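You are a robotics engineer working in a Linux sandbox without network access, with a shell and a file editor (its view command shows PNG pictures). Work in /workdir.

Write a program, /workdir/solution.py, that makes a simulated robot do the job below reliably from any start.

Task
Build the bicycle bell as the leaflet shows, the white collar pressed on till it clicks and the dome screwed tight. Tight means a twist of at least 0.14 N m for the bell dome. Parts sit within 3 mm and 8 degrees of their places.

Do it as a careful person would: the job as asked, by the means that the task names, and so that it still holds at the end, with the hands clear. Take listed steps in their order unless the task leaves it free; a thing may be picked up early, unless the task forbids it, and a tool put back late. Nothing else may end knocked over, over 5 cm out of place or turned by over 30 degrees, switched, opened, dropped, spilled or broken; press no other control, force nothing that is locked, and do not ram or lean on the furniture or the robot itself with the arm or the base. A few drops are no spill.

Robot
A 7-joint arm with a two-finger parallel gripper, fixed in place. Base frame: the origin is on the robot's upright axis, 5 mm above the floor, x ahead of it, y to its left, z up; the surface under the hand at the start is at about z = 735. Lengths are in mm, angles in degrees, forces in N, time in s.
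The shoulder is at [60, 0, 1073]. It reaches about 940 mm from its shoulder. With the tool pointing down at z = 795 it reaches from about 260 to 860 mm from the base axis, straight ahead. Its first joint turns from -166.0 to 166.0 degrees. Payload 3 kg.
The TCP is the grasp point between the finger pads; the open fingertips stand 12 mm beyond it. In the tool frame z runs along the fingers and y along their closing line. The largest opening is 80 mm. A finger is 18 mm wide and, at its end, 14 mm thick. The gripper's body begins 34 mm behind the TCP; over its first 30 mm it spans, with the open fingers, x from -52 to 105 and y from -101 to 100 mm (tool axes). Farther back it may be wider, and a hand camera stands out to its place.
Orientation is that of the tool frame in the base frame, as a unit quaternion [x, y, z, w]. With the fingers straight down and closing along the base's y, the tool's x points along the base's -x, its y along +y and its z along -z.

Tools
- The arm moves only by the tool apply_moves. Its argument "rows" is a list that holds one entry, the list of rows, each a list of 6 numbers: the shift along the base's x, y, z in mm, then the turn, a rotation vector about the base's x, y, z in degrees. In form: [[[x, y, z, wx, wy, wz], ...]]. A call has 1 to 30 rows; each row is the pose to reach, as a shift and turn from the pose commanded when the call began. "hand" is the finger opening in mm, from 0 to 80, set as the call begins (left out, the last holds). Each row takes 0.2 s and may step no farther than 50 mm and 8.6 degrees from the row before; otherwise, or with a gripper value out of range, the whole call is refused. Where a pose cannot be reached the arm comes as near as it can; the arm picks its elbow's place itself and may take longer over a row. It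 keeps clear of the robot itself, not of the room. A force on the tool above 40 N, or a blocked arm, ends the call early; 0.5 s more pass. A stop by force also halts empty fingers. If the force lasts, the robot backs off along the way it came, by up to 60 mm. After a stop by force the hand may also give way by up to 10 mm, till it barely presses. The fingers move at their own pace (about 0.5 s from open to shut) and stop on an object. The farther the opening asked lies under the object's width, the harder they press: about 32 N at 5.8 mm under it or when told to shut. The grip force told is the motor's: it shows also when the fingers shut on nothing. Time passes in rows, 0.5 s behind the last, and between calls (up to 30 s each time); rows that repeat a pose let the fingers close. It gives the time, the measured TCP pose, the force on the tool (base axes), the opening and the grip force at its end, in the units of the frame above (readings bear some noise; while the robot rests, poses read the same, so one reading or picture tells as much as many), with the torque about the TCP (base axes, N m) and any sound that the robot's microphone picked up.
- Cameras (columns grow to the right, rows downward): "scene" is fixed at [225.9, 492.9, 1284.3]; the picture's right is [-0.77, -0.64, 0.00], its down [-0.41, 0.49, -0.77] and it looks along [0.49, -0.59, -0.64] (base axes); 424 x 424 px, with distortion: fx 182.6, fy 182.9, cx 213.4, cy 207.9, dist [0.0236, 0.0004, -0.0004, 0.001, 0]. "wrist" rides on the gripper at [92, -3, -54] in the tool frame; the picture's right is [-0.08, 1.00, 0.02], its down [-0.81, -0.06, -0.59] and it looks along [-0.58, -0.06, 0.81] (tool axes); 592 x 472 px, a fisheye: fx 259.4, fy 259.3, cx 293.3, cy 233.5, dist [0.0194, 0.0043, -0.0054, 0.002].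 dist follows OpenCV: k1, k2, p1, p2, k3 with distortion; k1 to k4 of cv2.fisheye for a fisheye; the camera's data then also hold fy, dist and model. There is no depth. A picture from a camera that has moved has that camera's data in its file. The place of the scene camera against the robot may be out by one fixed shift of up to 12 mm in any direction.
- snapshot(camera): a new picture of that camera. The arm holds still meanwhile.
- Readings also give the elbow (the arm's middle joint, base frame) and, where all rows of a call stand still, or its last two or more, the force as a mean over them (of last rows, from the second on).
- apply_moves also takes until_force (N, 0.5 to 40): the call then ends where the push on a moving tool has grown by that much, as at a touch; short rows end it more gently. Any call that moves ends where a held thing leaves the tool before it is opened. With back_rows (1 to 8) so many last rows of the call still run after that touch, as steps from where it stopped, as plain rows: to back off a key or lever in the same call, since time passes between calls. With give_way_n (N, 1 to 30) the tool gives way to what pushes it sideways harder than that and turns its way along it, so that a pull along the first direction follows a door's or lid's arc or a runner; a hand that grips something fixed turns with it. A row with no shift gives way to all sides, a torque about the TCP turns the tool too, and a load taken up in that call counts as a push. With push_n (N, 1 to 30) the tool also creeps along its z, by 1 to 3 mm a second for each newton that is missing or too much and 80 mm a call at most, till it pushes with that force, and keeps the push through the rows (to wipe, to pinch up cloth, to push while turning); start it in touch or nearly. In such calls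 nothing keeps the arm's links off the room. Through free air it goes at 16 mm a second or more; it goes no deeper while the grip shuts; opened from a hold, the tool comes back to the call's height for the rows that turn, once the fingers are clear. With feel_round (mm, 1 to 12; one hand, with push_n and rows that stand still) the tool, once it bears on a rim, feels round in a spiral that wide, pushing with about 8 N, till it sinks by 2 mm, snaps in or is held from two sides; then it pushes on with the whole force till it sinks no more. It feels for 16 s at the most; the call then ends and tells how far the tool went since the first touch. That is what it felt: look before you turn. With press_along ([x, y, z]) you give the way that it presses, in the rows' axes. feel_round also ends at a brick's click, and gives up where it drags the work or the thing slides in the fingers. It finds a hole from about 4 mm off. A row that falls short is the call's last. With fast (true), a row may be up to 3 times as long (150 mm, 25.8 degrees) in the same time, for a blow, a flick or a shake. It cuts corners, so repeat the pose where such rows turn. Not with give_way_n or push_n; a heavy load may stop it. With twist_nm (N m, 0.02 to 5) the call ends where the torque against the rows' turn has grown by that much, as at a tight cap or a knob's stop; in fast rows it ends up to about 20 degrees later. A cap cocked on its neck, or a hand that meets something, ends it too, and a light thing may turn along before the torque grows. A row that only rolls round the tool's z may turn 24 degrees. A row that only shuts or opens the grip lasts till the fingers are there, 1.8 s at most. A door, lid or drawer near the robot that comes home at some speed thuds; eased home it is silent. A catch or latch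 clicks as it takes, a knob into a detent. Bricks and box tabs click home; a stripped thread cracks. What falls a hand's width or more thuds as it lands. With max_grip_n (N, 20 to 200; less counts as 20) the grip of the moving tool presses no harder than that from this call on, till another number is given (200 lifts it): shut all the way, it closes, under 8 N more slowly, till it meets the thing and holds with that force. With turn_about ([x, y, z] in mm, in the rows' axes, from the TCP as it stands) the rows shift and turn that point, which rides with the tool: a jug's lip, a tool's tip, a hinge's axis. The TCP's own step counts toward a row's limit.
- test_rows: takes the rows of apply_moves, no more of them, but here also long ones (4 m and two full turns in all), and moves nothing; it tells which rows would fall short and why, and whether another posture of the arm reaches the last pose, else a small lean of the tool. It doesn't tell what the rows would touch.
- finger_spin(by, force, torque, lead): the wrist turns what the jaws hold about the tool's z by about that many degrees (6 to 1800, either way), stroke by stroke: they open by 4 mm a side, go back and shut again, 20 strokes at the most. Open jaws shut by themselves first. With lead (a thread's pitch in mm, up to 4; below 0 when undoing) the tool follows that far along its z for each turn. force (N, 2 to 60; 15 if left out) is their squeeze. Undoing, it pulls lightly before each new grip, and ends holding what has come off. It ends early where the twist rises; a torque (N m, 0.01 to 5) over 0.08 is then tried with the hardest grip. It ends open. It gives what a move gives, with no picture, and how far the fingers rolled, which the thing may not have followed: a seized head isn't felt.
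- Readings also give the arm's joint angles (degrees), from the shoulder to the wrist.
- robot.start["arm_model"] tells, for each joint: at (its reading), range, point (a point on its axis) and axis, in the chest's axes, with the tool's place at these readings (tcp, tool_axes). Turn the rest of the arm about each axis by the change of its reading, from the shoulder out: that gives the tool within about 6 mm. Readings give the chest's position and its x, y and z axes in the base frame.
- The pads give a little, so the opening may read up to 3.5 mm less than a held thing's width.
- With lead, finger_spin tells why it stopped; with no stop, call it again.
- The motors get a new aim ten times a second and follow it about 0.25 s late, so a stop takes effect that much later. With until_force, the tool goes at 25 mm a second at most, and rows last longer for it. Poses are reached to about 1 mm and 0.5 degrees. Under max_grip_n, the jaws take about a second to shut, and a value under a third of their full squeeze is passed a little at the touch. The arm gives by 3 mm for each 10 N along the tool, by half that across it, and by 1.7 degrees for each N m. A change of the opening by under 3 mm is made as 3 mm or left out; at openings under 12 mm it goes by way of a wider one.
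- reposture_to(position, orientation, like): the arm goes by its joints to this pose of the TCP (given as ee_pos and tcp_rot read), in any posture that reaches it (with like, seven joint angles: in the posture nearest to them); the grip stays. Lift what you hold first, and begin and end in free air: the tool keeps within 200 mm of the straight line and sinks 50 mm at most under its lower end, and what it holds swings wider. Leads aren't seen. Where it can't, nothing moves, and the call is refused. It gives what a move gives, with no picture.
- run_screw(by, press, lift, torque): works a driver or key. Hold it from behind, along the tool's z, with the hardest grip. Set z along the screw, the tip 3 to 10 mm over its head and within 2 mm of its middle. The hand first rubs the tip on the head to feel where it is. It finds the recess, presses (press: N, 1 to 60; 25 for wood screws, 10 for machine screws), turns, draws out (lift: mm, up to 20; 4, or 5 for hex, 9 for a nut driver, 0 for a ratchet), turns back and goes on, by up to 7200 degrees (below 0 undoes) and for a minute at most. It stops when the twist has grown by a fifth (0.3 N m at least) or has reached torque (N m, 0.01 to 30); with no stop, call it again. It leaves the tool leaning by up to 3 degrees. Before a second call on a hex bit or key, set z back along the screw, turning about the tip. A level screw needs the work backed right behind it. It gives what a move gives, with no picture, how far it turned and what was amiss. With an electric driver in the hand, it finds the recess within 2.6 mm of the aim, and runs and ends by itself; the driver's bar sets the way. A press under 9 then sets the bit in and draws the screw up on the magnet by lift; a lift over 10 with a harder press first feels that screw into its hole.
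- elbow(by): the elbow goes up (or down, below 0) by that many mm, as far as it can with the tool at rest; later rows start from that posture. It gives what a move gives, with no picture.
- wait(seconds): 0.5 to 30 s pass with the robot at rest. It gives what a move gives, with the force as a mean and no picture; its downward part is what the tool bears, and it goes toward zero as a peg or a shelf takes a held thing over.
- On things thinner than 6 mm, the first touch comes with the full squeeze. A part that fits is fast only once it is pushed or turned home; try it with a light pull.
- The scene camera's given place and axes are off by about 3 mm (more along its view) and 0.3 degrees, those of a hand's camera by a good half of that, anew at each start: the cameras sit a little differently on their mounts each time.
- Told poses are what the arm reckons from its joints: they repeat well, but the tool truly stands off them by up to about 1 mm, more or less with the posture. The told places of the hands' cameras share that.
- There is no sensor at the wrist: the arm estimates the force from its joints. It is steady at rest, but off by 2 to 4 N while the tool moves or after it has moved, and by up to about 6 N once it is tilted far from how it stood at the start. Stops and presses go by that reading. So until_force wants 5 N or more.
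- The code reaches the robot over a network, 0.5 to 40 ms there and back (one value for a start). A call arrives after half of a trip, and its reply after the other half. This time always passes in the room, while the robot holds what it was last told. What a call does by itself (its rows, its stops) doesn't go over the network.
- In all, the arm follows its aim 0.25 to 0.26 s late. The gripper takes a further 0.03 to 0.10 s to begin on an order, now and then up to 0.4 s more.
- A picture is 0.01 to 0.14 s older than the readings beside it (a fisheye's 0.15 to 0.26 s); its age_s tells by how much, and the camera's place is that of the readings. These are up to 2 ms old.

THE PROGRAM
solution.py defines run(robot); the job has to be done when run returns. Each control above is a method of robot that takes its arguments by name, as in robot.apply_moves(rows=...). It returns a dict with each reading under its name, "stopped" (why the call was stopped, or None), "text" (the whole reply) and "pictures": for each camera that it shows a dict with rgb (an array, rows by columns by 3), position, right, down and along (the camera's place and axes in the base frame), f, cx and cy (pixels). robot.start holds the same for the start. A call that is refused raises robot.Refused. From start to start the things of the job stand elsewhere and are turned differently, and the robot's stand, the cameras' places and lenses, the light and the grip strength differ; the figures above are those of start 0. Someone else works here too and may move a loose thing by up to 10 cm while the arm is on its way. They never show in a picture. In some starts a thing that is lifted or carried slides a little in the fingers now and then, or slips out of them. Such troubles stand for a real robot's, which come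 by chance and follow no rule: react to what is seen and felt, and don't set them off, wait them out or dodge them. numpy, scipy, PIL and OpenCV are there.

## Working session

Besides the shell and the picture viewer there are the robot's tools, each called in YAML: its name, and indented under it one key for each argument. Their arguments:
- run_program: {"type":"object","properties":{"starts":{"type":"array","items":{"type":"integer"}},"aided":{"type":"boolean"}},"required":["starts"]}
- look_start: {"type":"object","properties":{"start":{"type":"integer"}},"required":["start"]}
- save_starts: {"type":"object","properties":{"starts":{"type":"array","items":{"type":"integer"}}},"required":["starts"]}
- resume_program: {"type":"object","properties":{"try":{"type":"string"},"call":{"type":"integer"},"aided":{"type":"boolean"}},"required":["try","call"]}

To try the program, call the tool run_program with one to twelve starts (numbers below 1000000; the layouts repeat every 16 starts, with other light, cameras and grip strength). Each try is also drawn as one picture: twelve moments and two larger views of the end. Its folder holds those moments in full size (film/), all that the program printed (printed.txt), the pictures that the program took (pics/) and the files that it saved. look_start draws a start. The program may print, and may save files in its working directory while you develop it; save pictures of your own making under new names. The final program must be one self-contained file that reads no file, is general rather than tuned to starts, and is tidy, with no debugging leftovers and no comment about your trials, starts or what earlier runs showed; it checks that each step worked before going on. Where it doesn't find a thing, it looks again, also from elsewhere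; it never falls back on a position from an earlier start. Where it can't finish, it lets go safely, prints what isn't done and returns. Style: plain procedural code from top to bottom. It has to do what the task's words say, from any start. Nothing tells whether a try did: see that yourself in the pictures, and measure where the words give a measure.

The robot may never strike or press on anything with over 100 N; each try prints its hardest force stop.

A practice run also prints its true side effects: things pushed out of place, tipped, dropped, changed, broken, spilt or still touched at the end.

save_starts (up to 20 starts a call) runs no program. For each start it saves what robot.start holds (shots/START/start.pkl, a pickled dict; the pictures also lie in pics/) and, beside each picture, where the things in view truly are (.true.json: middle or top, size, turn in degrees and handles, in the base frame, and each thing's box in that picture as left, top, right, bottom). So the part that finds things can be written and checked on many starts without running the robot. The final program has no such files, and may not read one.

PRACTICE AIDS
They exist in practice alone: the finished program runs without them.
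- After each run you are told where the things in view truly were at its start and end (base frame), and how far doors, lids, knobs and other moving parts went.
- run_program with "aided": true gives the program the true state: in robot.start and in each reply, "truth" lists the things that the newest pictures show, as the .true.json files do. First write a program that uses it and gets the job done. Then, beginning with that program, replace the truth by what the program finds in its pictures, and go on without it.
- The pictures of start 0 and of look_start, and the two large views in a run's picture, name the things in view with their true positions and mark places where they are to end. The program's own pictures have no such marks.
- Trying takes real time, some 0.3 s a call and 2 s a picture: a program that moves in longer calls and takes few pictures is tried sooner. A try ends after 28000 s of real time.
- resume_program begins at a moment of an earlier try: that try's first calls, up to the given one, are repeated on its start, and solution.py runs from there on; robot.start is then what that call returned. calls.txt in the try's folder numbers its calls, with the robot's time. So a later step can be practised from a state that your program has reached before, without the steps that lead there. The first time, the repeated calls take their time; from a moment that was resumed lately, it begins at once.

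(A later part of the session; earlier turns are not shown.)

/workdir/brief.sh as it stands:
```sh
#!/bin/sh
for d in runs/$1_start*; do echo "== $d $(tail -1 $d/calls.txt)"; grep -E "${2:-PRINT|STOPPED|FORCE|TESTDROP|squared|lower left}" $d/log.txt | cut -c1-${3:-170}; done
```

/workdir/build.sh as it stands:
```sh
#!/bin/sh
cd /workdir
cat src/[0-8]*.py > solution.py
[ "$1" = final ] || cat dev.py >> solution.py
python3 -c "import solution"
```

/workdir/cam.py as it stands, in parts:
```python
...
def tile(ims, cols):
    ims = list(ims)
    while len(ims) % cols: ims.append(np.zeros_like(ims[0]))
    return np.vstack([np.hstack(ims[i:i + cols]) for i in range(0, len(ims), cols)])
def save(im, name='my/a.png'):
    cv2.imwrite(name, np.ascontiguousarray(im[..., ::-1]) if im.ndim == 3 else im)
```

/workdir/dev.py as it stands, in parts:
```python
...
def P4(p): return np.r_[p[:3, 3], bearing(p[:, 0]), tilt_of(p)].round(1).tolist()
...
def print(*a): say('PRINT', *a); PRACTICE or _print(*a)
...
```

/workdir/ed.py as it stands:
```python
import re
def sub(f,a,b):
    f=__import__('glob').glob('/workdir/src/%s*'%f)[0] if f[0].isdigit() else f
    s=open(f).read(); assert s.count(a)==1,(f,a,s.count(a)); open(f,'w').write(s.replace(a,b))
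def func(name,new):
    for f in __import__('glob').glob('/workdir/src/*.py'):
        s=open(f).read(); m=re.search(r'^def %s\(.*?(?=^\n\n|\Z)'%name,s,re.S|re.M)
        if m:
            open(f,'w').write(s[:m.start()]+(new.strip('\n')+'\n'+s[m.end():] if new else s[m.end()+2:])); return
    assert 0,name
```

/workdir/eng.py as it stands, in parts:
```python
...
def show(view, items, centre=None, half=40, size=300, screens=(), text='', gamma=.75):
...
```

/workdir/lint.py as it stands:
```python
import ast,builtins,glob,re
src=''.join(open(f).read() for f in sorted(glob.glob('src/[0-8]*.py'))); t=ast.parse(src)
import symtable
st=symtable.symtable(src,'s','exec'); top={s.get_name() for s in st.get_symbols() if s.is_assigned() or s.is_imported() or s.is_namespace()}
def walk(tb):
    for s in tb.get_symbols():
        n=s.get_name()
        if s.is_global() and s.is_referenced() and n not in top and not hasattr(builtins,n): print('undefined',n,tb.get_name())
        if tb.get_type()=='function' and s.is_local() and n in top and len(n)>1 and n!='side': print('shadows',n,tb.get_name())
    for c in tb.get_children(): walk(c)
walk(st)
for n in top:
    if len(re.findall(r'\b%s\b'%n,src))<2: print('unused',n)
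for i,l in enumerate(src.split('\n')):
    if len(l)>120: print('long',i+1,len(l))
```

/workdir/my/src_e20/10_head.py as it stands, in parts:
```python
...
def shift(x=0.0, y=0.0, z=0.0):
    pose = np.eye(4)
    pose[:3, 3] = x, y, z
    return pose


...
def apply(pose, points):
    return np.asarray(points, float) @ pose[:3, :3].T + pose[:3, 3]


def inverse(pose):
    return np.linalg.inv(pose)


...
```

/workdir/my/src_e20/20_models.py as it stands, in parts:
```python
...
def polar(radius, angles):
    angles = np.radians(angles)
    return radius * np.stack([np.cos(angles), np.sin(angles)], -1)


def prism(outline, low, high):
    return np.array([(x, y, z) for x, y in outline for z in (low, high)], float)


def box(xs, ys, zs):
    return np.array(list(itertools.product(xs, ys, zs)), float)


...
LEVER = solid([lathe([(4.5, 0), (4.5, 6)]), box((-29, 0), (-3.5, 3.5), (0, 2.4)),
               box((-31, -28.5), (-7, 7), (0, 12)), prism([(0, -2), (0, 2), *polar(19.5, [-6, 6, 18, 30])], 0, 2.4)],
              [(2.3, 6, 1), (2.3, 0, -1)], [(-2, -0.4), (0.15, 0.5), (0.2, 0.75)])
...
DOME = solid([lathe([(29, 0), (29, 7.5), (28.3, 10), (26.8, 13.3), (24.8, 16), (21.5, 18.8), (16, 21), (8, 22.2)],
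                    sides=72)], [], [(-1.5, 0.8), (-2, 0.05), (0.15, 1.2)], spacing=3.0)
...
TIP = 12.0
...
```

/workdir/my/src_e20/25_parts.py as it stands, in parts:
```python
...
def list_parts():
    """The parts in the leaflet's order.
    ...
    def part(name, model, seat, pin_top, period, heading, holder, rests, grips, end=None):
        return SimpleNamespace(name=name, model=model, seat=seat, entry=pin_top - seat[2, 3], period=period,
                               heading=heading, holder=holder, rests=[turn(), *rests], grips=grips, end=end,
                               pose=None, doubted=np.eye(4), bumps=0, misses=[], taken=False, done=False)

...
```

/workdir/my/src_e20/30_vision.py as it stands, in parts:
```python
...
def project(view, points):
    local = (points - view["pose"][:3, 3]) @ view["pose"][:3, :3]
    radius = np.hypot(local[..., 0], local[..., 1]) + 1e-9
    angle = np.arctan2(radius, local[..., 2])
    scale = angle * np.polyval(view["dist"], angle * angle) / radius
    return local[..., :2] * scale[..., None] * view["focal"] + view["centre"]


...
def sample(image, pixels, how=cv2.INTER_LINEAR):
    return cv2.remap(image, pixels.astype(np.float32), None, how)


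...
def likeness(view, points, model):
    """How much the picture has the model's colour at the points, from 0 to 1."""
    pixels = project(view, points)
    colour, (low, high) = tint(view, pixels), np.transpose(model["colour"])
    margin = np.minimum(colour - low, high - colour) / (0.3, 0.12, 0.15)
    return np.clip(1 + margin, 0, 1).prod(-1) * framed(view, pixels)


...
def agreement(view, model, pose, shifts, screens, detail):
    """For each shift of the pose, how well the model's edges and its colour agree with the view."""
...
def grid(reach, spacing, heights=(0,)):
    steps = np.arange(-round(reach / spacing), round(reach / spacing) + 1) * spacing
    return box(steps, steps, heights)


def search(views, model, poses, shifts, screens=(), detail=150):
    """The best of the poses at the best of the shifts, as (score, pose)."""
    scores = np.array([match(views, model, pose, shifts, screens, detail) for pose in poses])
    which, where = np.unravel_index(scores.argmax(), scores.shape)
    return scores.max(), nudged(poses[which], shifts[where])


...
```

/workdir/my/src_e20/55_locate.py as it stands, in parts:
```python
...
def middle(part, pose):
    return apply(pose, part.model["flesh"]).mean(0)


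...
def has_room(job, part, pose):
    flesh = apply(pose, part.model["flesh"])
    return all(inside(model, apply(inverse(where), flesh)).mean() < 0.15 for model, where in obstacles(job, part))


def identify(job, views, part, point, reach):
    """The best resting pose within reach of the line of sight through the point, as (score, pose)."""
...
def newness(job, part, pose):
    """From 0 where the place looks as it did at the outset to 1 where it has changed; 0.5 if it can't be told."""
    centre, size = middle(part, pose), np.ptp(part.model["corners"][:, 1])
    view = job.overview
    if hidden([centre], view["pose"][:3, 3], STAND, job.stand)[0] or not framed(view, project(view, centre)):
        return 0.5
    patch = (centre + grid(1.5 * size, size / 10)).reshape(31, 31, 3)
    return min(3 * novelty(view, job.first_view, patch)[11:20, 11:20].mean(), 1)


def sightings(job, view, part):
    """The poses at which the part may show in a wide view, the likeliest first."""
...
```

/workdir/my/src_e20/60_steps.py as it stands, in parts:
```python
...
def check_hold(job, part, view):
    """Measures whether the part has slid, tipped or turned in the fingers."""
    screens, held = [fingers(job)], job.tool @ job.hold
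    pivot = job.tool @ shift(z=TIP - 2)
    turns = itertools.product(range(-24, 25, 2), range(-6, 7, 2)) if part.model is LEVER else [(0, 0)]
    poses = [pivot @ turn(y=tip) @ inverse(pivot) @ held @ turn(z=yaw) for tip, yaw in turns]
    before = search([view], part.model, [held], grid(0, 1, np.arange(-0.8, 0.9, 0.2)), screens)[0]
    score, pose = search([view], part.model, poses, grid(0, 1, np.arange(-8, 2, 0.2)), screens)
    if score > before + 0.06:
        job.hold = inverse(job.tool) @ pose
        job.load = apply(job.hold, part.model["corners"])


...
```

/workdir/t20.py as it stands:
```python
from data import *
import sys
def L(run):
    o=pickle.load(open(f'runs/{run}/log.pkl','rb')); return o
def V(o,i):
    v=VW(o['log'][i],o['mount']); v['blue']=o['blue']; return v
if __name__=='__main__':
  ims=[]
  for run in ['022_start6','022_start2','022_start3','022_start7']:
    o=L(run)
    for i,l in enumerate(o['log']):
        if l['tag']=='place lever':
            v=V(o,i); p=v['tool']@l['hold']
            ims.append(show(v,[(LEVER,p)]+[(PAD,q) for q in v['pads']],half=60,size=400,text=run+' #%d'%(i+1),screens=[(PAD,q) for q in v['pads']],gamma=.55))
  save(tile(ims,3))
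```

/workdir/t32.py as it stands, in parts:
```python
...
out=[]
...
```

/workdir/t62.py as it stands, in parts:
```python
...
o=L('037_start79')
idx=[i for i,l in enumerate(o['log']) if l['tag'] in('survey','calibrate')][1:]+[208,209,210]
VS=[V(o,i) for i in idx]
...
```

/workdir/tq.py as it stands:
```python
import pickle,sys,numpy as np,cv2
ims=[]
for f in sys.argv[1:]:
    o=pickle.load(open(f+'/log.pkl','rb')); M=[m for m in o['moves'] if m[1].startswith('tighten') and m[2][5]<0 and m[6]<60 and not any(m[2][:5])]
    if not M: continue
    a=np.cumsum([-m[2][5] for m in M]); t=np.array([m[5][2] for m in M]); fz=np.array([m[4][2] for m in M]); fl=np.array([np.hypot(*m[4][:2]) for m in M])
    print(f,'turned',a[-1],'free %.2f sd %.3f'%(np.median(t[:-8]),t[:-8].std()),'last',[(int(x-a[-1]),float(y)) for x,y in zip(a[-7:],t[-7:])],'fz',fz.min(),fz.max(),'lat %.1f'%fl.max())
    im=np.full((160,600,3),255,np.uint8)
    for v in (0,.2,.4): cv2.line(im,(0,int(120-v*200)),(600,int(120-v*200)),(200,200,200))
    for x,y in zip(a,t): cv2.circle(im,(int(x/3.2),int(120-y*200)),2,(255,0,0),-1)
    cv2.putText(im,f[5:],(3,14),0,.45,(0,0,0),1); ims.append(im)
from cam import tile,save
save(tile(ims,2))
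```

```bash
cd /workdir && export OMP_NUM_THREADS=1 && cat > e21.py <<'E'
from ed import *
sub('20','''               box((-31, -28.5), (-7, 7), (0, 12)), prism([(0, -2), (0, 2), *polar(19.5, [-6, 6, 18, 30])], 0, 2.4)],''',
'''               box((-30.7, -28.6), (-6.7, 6.7), (0, 11.7)),
               prism([(0, -2), (0, 2), *polar(19.8, [-7, 6, 18, 31])], 0, 2.4)],''')
sub('55','''has changed; 0.5 if it can't be told."""''','''has changed.

    A place that can't be compared counts half for a part that may have fallen there.
    """''')
sub('55','        return 0.5\n','        return 0.5 * part.taken\n')
sub('60','''    before = search(''','''    points = apply(job.hold, part.model["edges"][:, 0])
    overlap = np.clip(TIP - points[abs(points[:, 0]) < 9, 2].min(initial=TIP), 2, 8)
    before = search(''')
sub('60','np.arange(-8, 2, 0.2)','np.arange(-overlap, 2, 0.2)')
E
python3 e21.py && ./build.sh && cat > t70.py <<'E'
from t20 import *
for d in sorted(glob.glob('runs/03[3-7]_start*'))[int(sys.argv[1])::2]:
    o=L(d[5:]); k=[i for i,l in enumerate(o['log']) if l['tag']=='calibrate'][0]-1
    job=SimpleNamespace(parts=list_parts(),mount=o['mount'],board=o['board'],stand=o['log'][k+5]['stand'],clutter=o['clutter'],blue=o['blue'],hold=None)
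    job.first_view=job.overview=V(o,k); out=[]
    for i in [k,k+5]+[i for i,l in enumerate(o['log'][:24]) if l['tag']=='locate lever'][:2]:
      v=V(o,i)
      for p in job.parts[0],job.parts[6]:
        T=[t for t in v['truth'] if p.name in t['name'] and 'bicycle' not in t['name']]
        if T: r=[np.linalg.norm(middle(p,q)-T[0]['centre'])<13 for q in sightings(job,v,p)]; out.append(r.index(True) if any(r) else 9)
    if any(out): print(d,out,flush=True)
E
time (python3 t70.py 0 & python3 t70.py 1; wait)
```

```text
runs/033_start32 [0, 0, 1, 0]
runs/033_start33 [0, 0, 1, 0]
runs/033_start44 [0, 0, 0, 9]
runs/034_start47 [0, 0, 0, 0, 0, 0, 1, 0]
runs/034_start54 [0, 0, 1, 0]
runs/035_start55 [0, 0, 1, 0, 0, 0]
runs/035_start61 [1, 0, 1, 0, 0, 0]
runs/035_start60 [0, 9, 0, 9]
runs/035_start62 [0, 0, 1, 0]
runs/036_start68 [0, 0, 1, 0, 0, 0]
runs/036_start76 [0, 9, 0, 0, 0, 9, 0, 9]
runs/037_start79 [0, 0, 1, 0, 1, 0, 0, 0]
runs/037_start67 [1, 0, 0, 0, 0, 0, 0, 0]
runs/037_start80 [0, 0, 0, 0, 0, 9]
real	4m29.895s
user	8m35.660s
sys	0m2.848s
```

```bash
cd /workdir && export OMP_NUM_THREADS=1 && grep -E "(sightings|inspect) dome" runs/035_start60/log.txt runs/036_start76/log.txt runs/033_start44/log.txt runs/037_start80/log.txt | cut -c1-190; grep -E "inspect dome 0.0|inspect collar 0.21" runs/03[3-7]*/log.txt | cut -c1-170 | head; cat > t71.py <<'E'
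from t20 import *
ims=[]
for d in '035_start60','036_start76':
    o=L(d); k=[i for i,l in enumerate(o['log']) if l['tag']=='calibrate'][0]-1
    job=SimpleNamespace(parts=list_parts(),mount=o['mount'],board=o['board'],stand=o['log'][k+5]['stand'],clutter=o['clutter'],blue=o['blue'],hold=None)
    job.first_view=job.overview=v=V(o,k); p=job.parts[6]; T=[t for t in v['truth'] if 'dome' in t['name']][0]; c=np.array(T['centre']); print(apply(inverse(o['board']),c))
    cl=o['clutter']['edges'][::6,0]; print(cl[np.argsort(np.linalg.norm(cl-apply(inverse(o['board']),c),axis=1))[:2]])
    s,q=identify(job,[v],p,c,25); print(s,P4(inverse(o['board'])@q))
    t=shift(c[0],c[1],o['board'][2,3]); print(agreement(v,DOME,t,np.zeros((1,3)),[],150).ravel(),has_room(job,p,t),search([v],DOME,[t],grid(3,.5))[0])
    ims.append(show(v,[(DOME,q)],centre=c,half=70,size=400))
    X,Y=np.meshgrid(np.arange(100,300,.5),np.arange(130,-70,-.5)); g=apply(o['board'],np.dstack([X,Y,0*X+12]))
    ims.append(np.clip(sample(v['rgb'],project(v,g)),0,255).astype(np.uint8)); ims.append(np.repeat((255*likeness(v,g,DOME)).astype(np.uint8)[...,None],3,2))
save(tile(ims,3))
E
python3 t71.py
```

```text
runs/035_start60/log.txt:  37.8  sightings dome [[213, 70, 0]]
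runs/035_start60/log.txt: 573.3 inspect dome 0.58 [228.5, 79.9, -1.0, 57.4, 4.4] #53 [([229.3, 81.0, 10.8], -63, 0)]
runs/036_start76/log.txt:  37.1  sightings dome [[212, 70, 0]]
runs/033_start44/log.txt:  38.8  sightings dome [[228, 78, 0]]
runs/033_start44/log.txt: 589.2 inspect dome 0.64 [229.2, 80.3, -0.1, -22.8, 1.8] #55 [([230.5, 80.5, 12.0], -63, 0)]
runs/037_start80/log.txt:  38.4  sightings dome [[206, 82, 0]]
runs/037_start80/log.txt:1968.0 inspect dome 0.63 [206.9, 83.4, -1.1, 173.5, 4.4] #176 [([207.7, 83.2, 10.7], 30, 0)]
runs/033_start37/log.txt: 501.8 inspect collar 0.21 [101.9, 52.7, 6.0, -179.2, 90.0] #44 [([103.5, 54.5, 13.5], 91, 0)]
runs/033_start37/log.txt:1351.5 inspect collar 0.21 [107.2, 55.5, 6.0, -75.0, 90.0] #126 [([103.5, 54.5, 13.5], 91, 0)]
runs/033_start37/log.txt:1687.4 inspect collar 0.21 [19.1, 18.2, 68.4, -115.7, 90.0] #159 [([103.5, 54.5, 13.5], 91, 0)]
runs/034_start37/log.txt: 601.9 inspect dome 0.08 [165.8, 28.1, 22.2, 45.1, 180.0] #53 [([187.4, 49.7, 11.3], -113, 0)]
runs/034_start49/log.txt: 584.9 inspect dome 0.03 [180.0, 5.6, 0.0, 49.0, 0.0] #53 [([117.2, -1.0, 11.6], -152, 0)]
[229.27  81.02  10.79]
[[400.  20. -12.]
 [400.   0. -12.]]
0.5737315772073924 [213.24  70.26   0.    56.8 ]
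[0.29 0.76] True 0.4925283087277294
[228.2   80.26  10.68]
[[400.  20. -12.]
 [400.   0. -12.]]
0.580927783448125 [211.51  69.53   0.    56.65]
[0.52 0.68] True 0.5679093944764377
```

View /workdir/my/a.png

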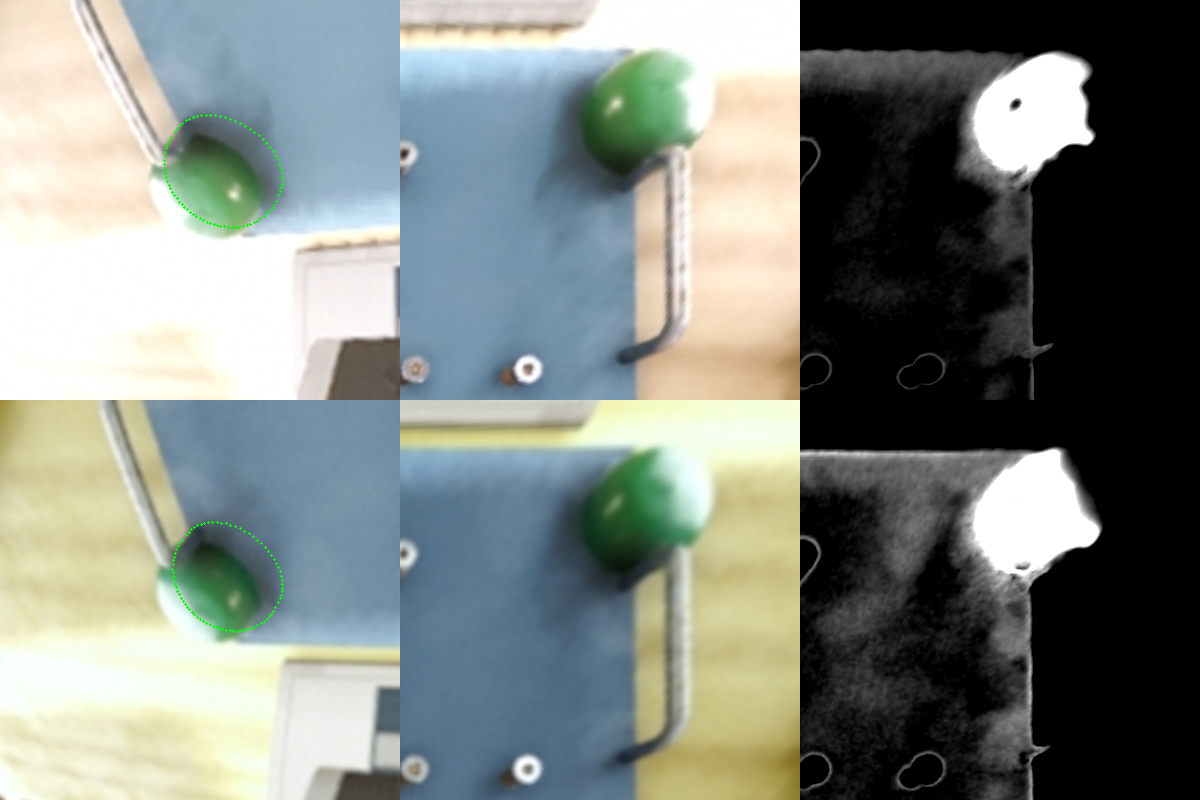

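```bash
cd /workdir && grep -c "fell short" runs/0[23][0-9]_start*/log.txt | grep -v ":0"; export OMP_NUM_THREADS=1; python3 - <<'E'
from t20 import *
o=L('037_start81')
for i in range(103,120):
    l=o['log'][i]; print(i,l['tag'],l.get('joint angles'))
E
```

```text
runs/037_start81/log.txt:6
103 seat_error collar [36.6, 50.9, -19.8, 72.3, 17.8, 59.8, 28.8]
104 go_over collar [6.9, 58.1, 17.8, 62.6, 11.8, 73.1, -118.8]
105 seat_error collar [7.2, 50.2, 25.9, 75.8, -23.2, 59.2, -60.3]
106 seat_error collar [17.5, 49.1, 7.8, 72.9, -6.8, 58.4, 39.7]
107 inspect collar [2.7, 46.1, 15.7, 90.6, -15.8, 45.5, -18.5]
108 inspect collar [7.8, 44.7, 6.2, 91.3, -6.0, 44.4, 33.2]
109 inspect collar [-0.3, 41.9, 15.2, 102.0, -16.1, 38.5, -19.4]
110 go_over collar [44.8, 45.1, -30.7, 111.8, -23.4, 10.9, 99.9]
111 seat_error collar [7.5, 49.8, 25.2, 76.1, -22.6, 59.1, -62.1]
112 seat_error collar [19.3, 48.7, 5.2, 73.4, -4.6, 57.8, 38.4]
113 inspect collar [4.8, 45.8, 13.4, 90.5, -13.3, 45.6, -19.6]
114 inspect collar [11.0, 44.5, 2.6, 91.6, -2.6, 44.0, 31.3]
115 inspect collar [1.8, 41.4, 13.2, 102.6, -14.5, 37.9, -20.3]
116 locate collar [7.8, 31.7, 17.5, 91.9, -10.4, 58.4, -13.2]
117 inspect collar [4.5, 47.4, 13.0, 88.9, -13.6, 45.3, -19.7]
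118 inspect collar [10.7, 46.4, 2.2, 89.5, -2.8, 44.1, 31.6]
119 inspect collar [1.3, 43.0, 12.9, 100.9, -14.7, 37.6, -20.6]
```

```bash
cd /workdir && ./build.sh && python3 lint.py; awk 'length>120{print FILENAME": "FNR}' src/*
cp -r src my/src_e21
```

```text
unused run
```

run_program:
  starts: [79,82,83,84,85,86,87,88,89,90,91,92]
  aided: true

```text
start 79: the program ran to its end; ended at 1012 s after 685 calls; force stops 0; side effects: none; picture: runs/038_start79/film.png
truly, at the start (base frame, mm): thumb lever middle [619.0, 403.0, 763.0], turned -34.0 degrees; gear wheel middle [722.0, 376.0, 761.0], turned -98.0 degrees; striker arm middle [716.0, 439.0, 766.0], turned -94.0 degrees; bell dome middle [750.0, 103.0, 760.0], turned 146.0 degrees; bell stand middle [693.0, 268.0, 792.0], turned -84.0 degrees; bell kit board middle [683.0, 267.0, 761.0], turned -84.0 degrees
truly, at the end (base frame, mm): thumb lever middle [681.0, 283.0, 817.0], turned -83.0 degrees; bell dome middle [694.0, 267.0, 827.0], turned 145.0 degrees; bell stand middle [694.0, 267.0, 792.0], turned -84.0 degrees; bell kit board middle [684.0, 267.0, 761.0], turned -84.0 degrees; bell leaflet middle [916.0, 297.0, 870.0], turned -84.0 degrees
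dome: tight at 0.42 N m
The bell is built.

start 82: the program ran to its end; ended at 990 s after 691 calls; force stops 0; side effects: none; picture: runs/038_start82/film.png
truly, at the start (base frame, mm): thumb lever middle [597.0, 533.0, 760.0], turned 2.0 degrees; gear wheel middle [709.0, 478.0, 758.0], turned 81.0 degrees; striker arm middle [701.0, 540.0, 763.0], turned 115.0 degrees; bell dome middle [696.0, 191.0, 757.0], turned 152.0 degrees
truly, at the end (base frame, mm): thumb lever middle [670.0, 384.0, 814.0], turned -82.0 degrees; bell dome middle [684.0, 368.0, 824.0], turned -135.0 degrees; bell stand middle [684.0, 368.0, 789.0], turned -82.0 degrees; bell kit board middle [674.0, 367.0, 757.0], turned -82.0 degrees; bell leaflet middle [907.0, 399.0, 866.0], turned -82.0 degrees
dome: tight at 0.44 N m
The bell is built.

start 83: the program ran to its end; ended at 1229 s after 819 calls; force stops 0; side effects: none; picture: runs/038_start83/film.png
truly, at the start (base frame, mm): thumb lever middle [564.0, 549.0, 758.0], turned -128.0 degrees; striker arm middle [665.0, 567.0, 761.0], turned 156.0 degrees; bell dome middle [654.0, 207.0, 755.0], turned 152.0 degrees
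truly, at the end (base frame, mm): thumb lever middle [632.0, 412.0, 812.0], turned -82.0 degrees; bell dome middle [645.0, 396.0, 822.0], turned 100.0 degrees; bell stand middle [645.0, 396.0, 787.0], turned -83.0 degrees; bell kit board middle [635.0, 394.0, 755.0], turned -83.0 degrees; bell leaflet middle [873.0, 423.0, 864.0], turned -82.0 degrees
lever: it left the fingers
dome: it left the fingers
dome: it left the fingers
dome: tight at 0.53 N m
The bell is built.

start 84: the program ran to its end; ended at 982 s after 680 calls; force stops 0; side effects: none; picture: runs/038_start84/film.png
truly, at the start (base frame, mm): thumb lever middle [640.0, 322.0, 773.0], turned 19.0 degrees; gear wheel middle [746.0, 255.0, 771.0], turned -102.0 degrees; striker arm middle [749.0, 318.0, 776.0], turned 129.0 degrees; striker ring middle [632.0, 48.0, 771.0], turned 115.0 degrees; striker ring middle [630.0, -8.0, 771.0], turned -91.0 degrees; retaining collar middle [737.0, 51.0, 772.0], turned -3.0 degrees; bell dome middle [739.0, -23.0, 770.0], turned 51.0 degrees; folded blue t-shirt middle [600.0, -311.0, 799.0], turned -92.0 degrees; folded blue t-shirt middle [601.0, -310.0, 777.0], turned -91.0 degrees; bell stand middle [702.0, 152.0, 802.0], turned -93.0 degrees; bell kit board middle [692.0, 153.0, 770.0], turned -93.0 degrees; folded blue t-shirt middle [605.0, -318.0, 757.0], turned -94.0 degrees
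truly, at the end (base frame, mm): thumb lever middle [692.0, 170.0, 827.0], turned -94.0 degrees; bell dome middle [702.0, 152.0, 837.0], turned 60.0 degrees; bell stand middle [702.0, 152.0, 802.0], turned -93.0 degrees; bell kit board middle [692.0, 153.0, 770.0], turned -93.0 degrees; bell leaflet middle [933.0, 190.0, 879.0], turned -93.0 degrees
dome: tight at 0.28 N m
The bell is built.

start 85: the program ran to its end; ended at 983 s after 675 calls; force stops 0; side effects: none; picture: runs/038_start85/film.png
truly, at the start (base frame, mm): thumb lever middle [425.0, 595.0, 758.0], turned -90.0 degrees; gear wheel middle [538.0, 627.0, 756.0], turned -31.0 degrees; striker arm middle [493.0, 672.0, 761.0], turned 163.0 degrees; striker ring middle [611.0, 403.0, 756.0], turned 137.0 degrees; retaining collar middle [681.0, 481.0, 758.0], turned 45.0 degrees; bell dome middle [697.0, 421.0, 755.0], turned -159.0 degrees
truly, at the end (base frame, mm): thumb lever middle [562.0, 529.0, 812.0], turned -50.0 degrees; bell dome middle [583.0, 524.0, 822.0], turned -119.0 degrees; bell stand middle [583.0, 524.0, 788.0], turned -45.0 degrees; bell kit board middle [576.0, 518.0, 756.0], turned -45.0 degrees; bell leaflet middle [743.0, 682.0, 865.0], turned -45.0 degrees
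dome: tight at 0.38 N m
The bell is built.

start 86: the program ran to its end; ended at 1169 s after 776 calls; force stops 0; side effects: none; picture: runs/038_start86/film.png
truly, at the start (base frame, mm): thumb lever middle [574.0, 458.0, 761.0], turned 116.0 degrees; gear wheel middle [704.0, 436.0, 759.0], turned 103.0 degrees; striker arm middle [692.0, 497.0, 764.0], turned -178.0 degrees; striker ring middle [644.0, 207.0, 759.0], turned 90.0 degrees; bell dome middle [805.0, 139.0, 758.0], turned -148.0 degrees; bell stand middle [686.0, 325.0, 791.0], turned -78.0 degrees; bell kit board middle [676.0, 323.0, 759.0], turned -78.0 degrees
truly, at the end (base frame, mm): thumb lever middle [672.0, 340.0, 815.0], turned -78.0 degrees; bell dome middle [686.0, 325.0, 825.0], turned -131.0 degrees; bell stand middle [686.0, 325.0, 791.0], turned -78.0 degrees; bell kit board middle [677.0, 323.0, 759.0], turned -78.0 degrees; bell leaflet middle [901.0, 413.0, 868.0], turned -79.0 degrees
gear: it left the fingers
right ring: it left the fingers
dome: tight at 0.55 N m
The bell is built.

start 87: the program ran to its end; ended at 1048 s after 726 calls; force stops 0; side effects: none; picture: runs/038_start87/film.png
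truly, at the start (base frame, mm): thumb lever middle [715.0, 302.0, 764.0], turned -140.0 degrees; gear wheel middle [811.0, 236.0, 762.0], turned -105.0 degrees; striker arm middle [817.0, 299.0, 767.0], turned 80.0 degrees; bell dome middle [740.0, -68.0, 761.0], turned -165.0 degrees
truly, at the end (base frame, mm): thumb lever middle [752.0, 154.0, 818.0], turned -96.0 degrees; bell dome middle [762.0, 135.0, 828.0], turned -65.0 degrees; bell stand middle [762.0, 135.0, 793.0], turned -95.0 degrees; bell kit board middle [752.0, 137.0, 762.0], turned -95.0 degrees; bell leaflet middle [985.0, 114.0, 871.0], turned -95.0 degrees
dome: tight at 0.69 N m
The bell is built.

start 88: the program ran to its end; ended at 976 s after 678 calls; force stops 0; side effects: none; picture: runs/038_start88/film.png
truly, at the start (base frame, mm): thumb lever middle [425.0, 560.0, 762.0], turned 39.0 degrees; gear wheel middle [537.0, 580.0, 760.0], turned -49.0 degrees; striker arm middle [493.0, 625.0, 765.0], turned 54.0 degrees; bell dome middle [695.0, 348.0, 759.0], turned -15.0 degrees
truly, at the end (base frame, mm): thumb lever middle [561.0, 481.0, 816.0], turned -46.0 degrees; bell dome middle [582.0, 476.0, 826.0], turned -59.0 degrees; bell stand middle [582.0, 476.0, 791.0], turned -46.0 degrees; bell kit board middle [574.0, 470.0, 759.0], turned -46.0 degrees; bell leaflet middle [780.0, 603.0, 868.0], turned -47.0 degrees
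truly, parts that move: bicycle bell lever turns from 0 (shut) to 35 (open) degrees: -0 at the start, -0 to -0 on the way, -0 at the end
dome: tight at 0.47 N m
The bell is built.

start 89: the program ran to its end; ended at 1060 s after 739 calls; force stops 0; side effects: none; picture: runs/038_start89/film.png
truly, at the start (base frame, mm): thumb lever middle [605.0, 440.0, 761.0], turned -132.0 degrees; gear wheel middle [710.0, 389.0, 759.0], turned 107.0 degrees; striker arm middle [707.0, 452.0, 764.0], turned 163.0 degrees; striker ring middle [616.0, 172.0, 759.0], turned -82.0 degrees; striker ring middle [619.0, 116.0, 759.0], turned -88.0 degrees; retaining collar middle [721.0, 185.0, 761.0], turned 3.0 degrees; bell dome middle [669.0, 97.0, 758.0], turned 96.0 degrees; folded blue t-shirt middle [619.0, -189.0, 787.0], turned -87.0 degrees; folded blue t-shirt middle [620.0, -188.0, 766.0], turned -86.0 degrees; folded blue t-shirt middle [624.0, -195.0, 745.0], turned -88.0 degrees; bell stand middle [676.0, 282.0, 790.0], turned -87.0 degrees; bell kit board middle [666.0, 282.0, 759.0], turned -87.0 degrees
truly, at the end (base frame, mm): thumb lever middle [664.0, 300.0, 815.0], turned -87.0 degrees; bell dome middle [676.0, 283.0, 825.0], turned -176.0 degrees; bell stand middle [676.0, 283.0, 790.0], turned -87.0 degrees; bell kit board middle [666.0, 282.0, 759.0], turned -87.0 degrees; bell leaflet middle [903.0, 309.0, 868.0], turned -87.0 degrees
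dome: tight at 0.33 N m
The bell is built.

start 90: the program ran to its end; ended at 992 s after 679 calls; force stops 0; side effects: none; picture: runs/038_start90/film.png
truly, at the start (base frame, mm): thumb lever middle [732.0, 195.0, 757.0], turned 85.0 degrees; striker arm middle [827.0, 201.0, 760.0], turned 27.0 degrees; bell dome middle [767.0, -113.0, 754.0], turned 138.0 degrees; folded blue t-shirt middle [570.0, -393.0, 783.0], turned -102.0 degrees; folded blue t-shirt middle [572.0, -392.0, 762.0], turned -101.0 degrees; folded blue t-shirt middle [574.0, -400.0, 741.0], turned -104.0 degrees
truly, at the end (base frame, mm): thumb lever middle [744.0, 66.0, 811.0], turned -103.0 degrees; bell dome middle [751.0, 46.0, 821.0], turned 163.0 degrees; bell stand middle [751.0, 46.0, 787.0], turned -103.0 degrees; bell kit board middle [742.0, 48.0, 755.0], turned -103.0 degrees; bell leaflet middle [970.0, -3.0, 864.0], turned -103.0 degrees
dome: tight at 0.28 N m
The bell is built.

start 91: the program ran to its end; ended at 968 s after 672 calls; force stops 0; side effects: none; picture: runs/038_start91/film.png
truly, at the start (base frame, mm): thumb lever middle [532.0, 466.0, 765.0], turned -122.0 degrees; gear wheel middle [644.0, 434.0, 763.0], turned -78.0 degrees; striker arm middle [630.0, 495.0, 768.0], turned -107.0 degrees; striker ring middle [589.0, 204.0, 763.0], turned -86.0 degrees; striker ring middle [601.0, 149.0, 763.0], turned 112.0 degrees; retaining collar middle [690.0, 234.0, 764.0], turned 13.0 degrees; bell dome middle [732.0, 149.0, 762.0], turned -141.0 degrees; folded blue t-shirt middle [654.0, -151.0, 791.0], turned -77.0 degrees; folded blue t-shirt middle [655.0, -150.0, 769.0], turned -76.0 degrees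; folded blue t-shirt middle [660.0, -157.0, 749.0], turned -79.0 degrees; bell stand middle [629.0, 323.0, 794.0], turned -77.0 degrees; bell kit board middle [619.0, 321.0, 762.0], turned -77.0 degrees
truly, at the end (base frame, mm): thumb lever middle [614.0, 338.0, 819.0], turned -78.0 degrees; bell dome middle [629.0, 323.0, 829.0], turned -118.0 degrees; bell stand middle [629.0, 323.0, 794.0], turned -77.0 degrees; bell kit board middle [619.0, 321.0, 762.0], turned -77.0 degrees; bell leaflet middle [866.0, 314.0, 871.0], turned -76.0 degrees
dome: tight at 0.29 N m
The bell is built.

start 92: the program ran to its end; ended at 995 s after 690 calls; force stops 0; side effects: none; picture: runs/038_start92/film.png
truly, at the start (base frame, mm): thumb lever middle [705.0, 260.0, 774.0], turned -64.0 degrees; gear wheel middle [790.0, 196.0, 772.0], turned -99.0 degrees; striker arm middle [802.0, 258.0, 777.0], turned -64.0 degrees; striker ring middle [644.0, 10.0, 772.0], turned 78.0 degrees; striker ring middle [632.0, -45.0, 772.0], turned -113.0 degrees; bell dome middle [751.0, -137.0, 771.0], turned -165.0 degrees; bell stand middle [729.0, 102.0, 803.0], turned -102.0 degrees; bell kit board middle [719.0, 104.0, 771.0], turned -102.0 degrees
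truly, at the end (base frame, mm): thumb lever middle [722.0, 121.0, 828.0], turned -104.0 degrees; bell dome middle [729.0, 101.0, 838.0], turned -143.0 degrees; bell stand middle [729.0, 101.0, 803.0], turned -102.0 degrees; bell kit board middle [719.0, 104.0, 771.0], turned -102.0 degrees; bell leaflet middle [949.0, 56.0, 880.0], turned -102.0 degrees
dome: tight at 0.42 N m
The bell is built.
```

```bash
cd /workdir && ./brief.sh 038 "STOPPED|FORCE|squared|HEARD (crack|c)"; grep -h HEARD runs/03*/log.txt | awk '{print $3,$4}' | sort | uniq -c; grep "seat lever" runs/038_start*/log.txt | cut -c1-130; export OMP_NUM_THREADS=1; python3 tq.py runs/038_start87 runs/038_start86 runs/038_start84 | cut -c1-400; grep resisted runs/038_start87/log.txt
```

```text
== runs/038_start79 685 1012.1 s apply_moves
== runs/038_start82 691 989.7 s apply_moves
 141.2 squared lever
== runs/038_start83 819 1228.7 s apply_moves
  82.3 STOPPED stopped in row 5: the held thing left the tool; the commanded pose is  place lever at [-158.6, -52.9, 97.9]
 709.9 STOPPED stopped in row 10: the held thing left the tool; the commanded pose is place dome at [71.7, 9.9, 117.3]
 781.5 STOPPED stopped in row 6: the held thing left the tool; the commanded pose is  place dome at [100.4, 7.1, 112.4]
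== runs/038_start84 680 981.6 s apply_moves
== runs/038_start85 675 982.9 s apply_moves
== runs/038_start86 776 1169.3 s apply_moves
 152.0 STOPPED stopped in row 6: the held thing left the tool; the commanded pose is  place gear at [-105.7, 50.0, 116.6]
 483.9 STOPPED stopped in row 3: the held thing left the tool; the commanded pose is  place right ring at [78.3, -35.9, 116.7]
== runs/038_start87 726 1048.2 s apply_moves
== runs/038_start88 678 975.5 s apply_moves
== runs/038_start89 739 1060.4 s apply_moves
 138.6 squared lever
== runs/038_start90 679 992.5 s apply_moves
== runs/038_start91 672 968.0 s apply_moves
== runs/038_start92 690 994.8 s apply_moves
      1 snap place
     58 snap press
runs/038_start79/log.txt: 168.1 seat lever 0.44 [-0.62  0.12] #17 [([-16.4, -1.3, 68.2], 0, 0)]
runs/038_start79/log.txt: 609.4 seat lever 0.34 [-0.46  0.03] #54 [([-17.4, -1.2, 68.2], 0, 0)]
runs/038_start82/log.txt: 125.7 seat lever 0.48 [-1.24 -3.97] #13 [([-18.4, 0.1, 68.5], -4, 0)]
runs/038_start82/log.txt: 154.3 seat lever 0.49 [-0.84  0.17] #15 [([-17.5, -1.0, 68.5], 0, 0)]
runs/038_start82/log.txt: 583.4 seat lever 0.42 [-0.55 -0.25] #52 [([-17.4, -0.0, 68.5], 0, 0)]
runs/038_start83/log.txt:  96.7 seat lever 0.01 [inf inf] #12 [([-161.7, -51.5, 14.6], -44, 0)]
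runs/038_start83/log.txt: 204.1 seat lever 0.47 [-0.89  0.62] #20 [([-18.5, -0.5, 68.6], 1, 0)]
runs/038_start83/log.txt: 657.4 seat lever 0.43 [-1.01  0.01] #57 [([-18.5, -0.5, 68.6], 1, 0)]
runs/038_start84/log.txt: 114.3 seat lever 0.57 [ 0.24 -0.1 ] #13 [([-17.7, -1.0, 69.0], -1, 0)]
runs/038_start84/log.txt: 546.1 seat lever 0.47 [ 0.1  -0.51] #50 [([-17.8, 0.0, 69.0], -1, 0)]
runs/038_start85/log.txt: 105.8 seat lever 0.51 [-0.69 -3.47] #13 [([-18.7, 0.1, 67.7], -4, 0)]
runs/038_start85/log.txt: 557.3 seat lever 0.39 [-0.56 -3.48] #50 [([-18.7, 0.1, 67.7], -4, 0)]
runs/038_start86/log.txt: 111.2 seat lever 0.53 [-1.03 -0.33] #13 [([-18.6, -2.3, 66.2], 0, 0)]
runs/038_start86/log.txt: 722.4 seat lever 0.45 [-0.81 -0.31] #69 [([-18.4, -1.3, 66.2], 0, 0)]
runs/038_start87/log.txt: 116.6 seat lever 0.57 [-1.16  0.06] #13 [([-17.6, -0.8, 68.5], -1, 0)]
runs/038_start87/log.txt: 551.7 seat lever 0.48 [-1.32 -1.81] #50 [([-17.6, -0.8, 68.5], -1, 0)]
runs/038_start88/log.txt: 113.5 seat lever 0.51 [-0.15 -0.25] #13 [([-19.2, -0.8, 68.7], 0, 0)]
runs/038_start88/log.txt: 540.8 seat lever 0.49 [-0.42  0.16] #50 [([-19.2, -0.8, 68.7], 0, 0)]
runs/038_start89/log.txt: 116.1 seat lever 0.50 [-0.35 -3.79] #13 [([-19.3, -1.3, 68.0], -4, 0)]
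runs/038_start89/log.txt: 151.7 seat lever 0.51 [-0.55 -0.09] #15 [([-19.3, -2.3, 68.0], 0, 0)]
runs/038_start89/log.txt: 610.6 seat lever 0.47 [-0.21  0.07] #52 [([-19.3, -1.3, 68.0], 0, 0)]
runs/038_start90/log.txt: 118.9 seat lever 0.51 [-0.53 -0.9 ] #13 [([-17.9, -0.9, 67.5], -1, 0)]
runs/038_start90/log.txt: 557.1 seat lever 0.41 [-0.8  -2.08] #50 [([-17.9, -0.9, 67.5], 0, 0)]
runs/038_start91/log.txt: 118.0 seat lever 0.54 [-0.69 -1.04] #13 [([-17.0, -0.6, 68.7], -1, 0)]
runs/038_start91/log.txt: 536.2 seat lever 0.51 [-0.41 -1.76] #50 [([-17.9, -0.4, 68.7], -1, 0)]
runs/038_start92/log.txt: 116.0 seat lever 0.52 [-0.72 -3.24] #13 [([-18.2, -0.4, 68.1], -3, 0)]
runs/038_start92/log.txt: 558.1 seat lever 0.51 [ 0.02 -2.98] #50 [([-19.2, -0.6, 68.1], -3, 0)]
runs/038_start87 turned 1443.2000000000007 free -0.09 sd 0.118 last [(-7, 0.14), (-6, 0.27), (-4, 0.08), (-3, 0.14), (-2, 0.18), (-1, 0.26), (0, 0.39)] fz 0.1 5.6 lat 5.0
runs/038_start86 turned 1440.8000000000006 free 0.07 sd 0.090 last [(-7, 0.2), (-6, 0.27), (-4, 0.14), (-3, 0.25), (-2, 0.24), (-1, 0.5), (0, 0.49)] fz 1.0 7.2 lat 4.8
runs/038_start84 turned 1433.6000000000004 free -0.15 sd 0.078 last [(-12, -0.04), (-6, 0.04), (-4, 0.01), (-3, 0.02), (-2, 0.2), (-1, 0.22), (0, 0.22)] fz 1.2 5.6 lat 4.2
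 990.4 resisted 1437.2000000000005 [0.09, 0.0, 0.07, 0.14, 0.27] -0.09
1017.8 resisted 1442.0000000000007 [0.27, 0.08, 0.14, 0.18, 0.26] -0.08499999999999999
1043.0 resisted 1443.2000000000007 [0.08, 0.14, 0.18, 0.26, 0.39] -0.08
```

```bash
cd /workdir && ./build.sh final && wc solution.py && grep -n -i -E "truth|pickle|open\(|debug|trial|start [0-9]|TODO" solution.py; grep -n "print(" solution.py; grep -n "#" solution.py | cut -c1-170; sed -n '/^def check_hold/,/^def place/p;/^def drag/,/^def pick/p' solution.py
```

```text
 1465  9291 69996 solution.py
1415:            print(f"dome: tight at {twist:.2f} N m")
1432:            print(f"{part.name}: {mishap}")
1459:        print("The bell is built.")
1461:        print(f"Stopped: {trouble}. Not done:", ", ".join(f"{action.__name__} {part.name}" for action, part in steps))
1465:        print(f"The hand couldn't be taken away: {trouble}")
28:# ---------------------------------------------------------------- poses
88:# ---------------------------------------------------------------- solid models
148:# The stand and the board have their origin on the board's top face, x along the bar, y toward the leaflet.
149:TABLE = 735.0           # roughly, in the base frame
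152:FLOOR = 62.4            # the dish's floor above the board
160:THREAD = 1440           # about how far the dome turns before it is home
171:PLATE = solid([box((-61, 61), (-44, 44), (0, PLATE_TOP))], spacing=2.5)  # with its rounded rim, which hardly shows
176:# Edges of the block, the board and its handles: x, y, the heights of foot and top, and the way they face.
188:# A part has its origin at the lower end of its bore.
195:GEAR["edges"] = GEAR["edges"][abs(np.hypot(*GEAR["edges"][:, 0, :2].T) - 3.7) > 1]  # the pinion hardly shows
206:# A finger's pad, in tool axes, with its face at y = 0. Its end is rounded.
263:# ---------------------------------------------------------------- pictures
508:# ---------------------------------------------------------------- moving
512:EYE = (88, 0, -52)                      # the wrist camera, roughly, in tool axes
513:SPREAD = 9                              # how much wider than a part the fingers open
516:# For close looks: how far the fingers stand past the point, how high over it, and their lean.
520:# For wide looks: x, y and height over the board, and the heading.
631:# ---------------------------------------------------------------- choosing where the hand goes
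633:# Cost, extra opening and margin, from roomy to tight; each bump into something rules the tightest out.
834:# ---------------------------------------------------------------- finding the work
1056:        # Their two faces look alike; the collar's top is kept track of from its last pose.
1162:# ---------------------------------------------------------------- handling a part
1320:# ---------------------------------------------------------------- the steps of the job
1322:STROKE = 100            # the turn that the fingers can make without meeting the lever's thumb pad
1323:TIGHT = 0.2             # N m, with a margin over what is asked for
def drag(job, part):
    """Slides the part under the fingertips to where it can be taken."""
    tool, by, way_in = plan_drag(job, part)
    go_over(job, part, nudged(tool, way_in), 0)
    for stop in (way_in + 4 * UP, 4 * UP):
        align(job, nudged(tool, stop), slack=1.2)
    lower(job, tool[2, 3] - 1)
    rows = np.outer(np.r_[np.zeros(4), np.linspace(0, 1, 20)], [*by, 0, 0, 0])
    note(job, job.robot.apply_moves(rows=[rows.tolist()], push_n=5, press_along=[0, 0, -1]))
    part.pose = nudged(part.pose, by)


def pick(job, part):
def check_hold(job, part, view):
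    """Measures whether the part has slid, tipped or turned in the fingers."""
    screens, held = [fingers(job)], job.tool @ job.hold
    pivot = job.tool @ shift(z=TIP - 2)
    turns = itertools.product(range(-24, 25, 2), range(-6, 7, 2)) if part.model is LEVER else [(0, 0)]
    poses = [pivot @ turn(y=tip) @ inverse(pivot) @ held @ turn(z=yaw) for tip, yaw in turns]
    points = apply(job.hold, part.model["edges"][:, 0])
    overlap = np.clip(TIP - points[abs(points[:, 0]) < 9, 2].min(initial=TIP), 2, 8)
    before = search([view], part.model, [held], grid(0, 1, np.arange(-0.8, 0.9, 0.2)), screens)[0]
    score, pose = search([view], part.model, poses, grid(0, 1, np.arange(-overlap, 2, 0.2)), screens)
    if score > before + 0.06:
        job.hold = inverse(job.tool) @ pose
        job.load = apply(job.hold, part.model["corners"])


def place(job, part):
```

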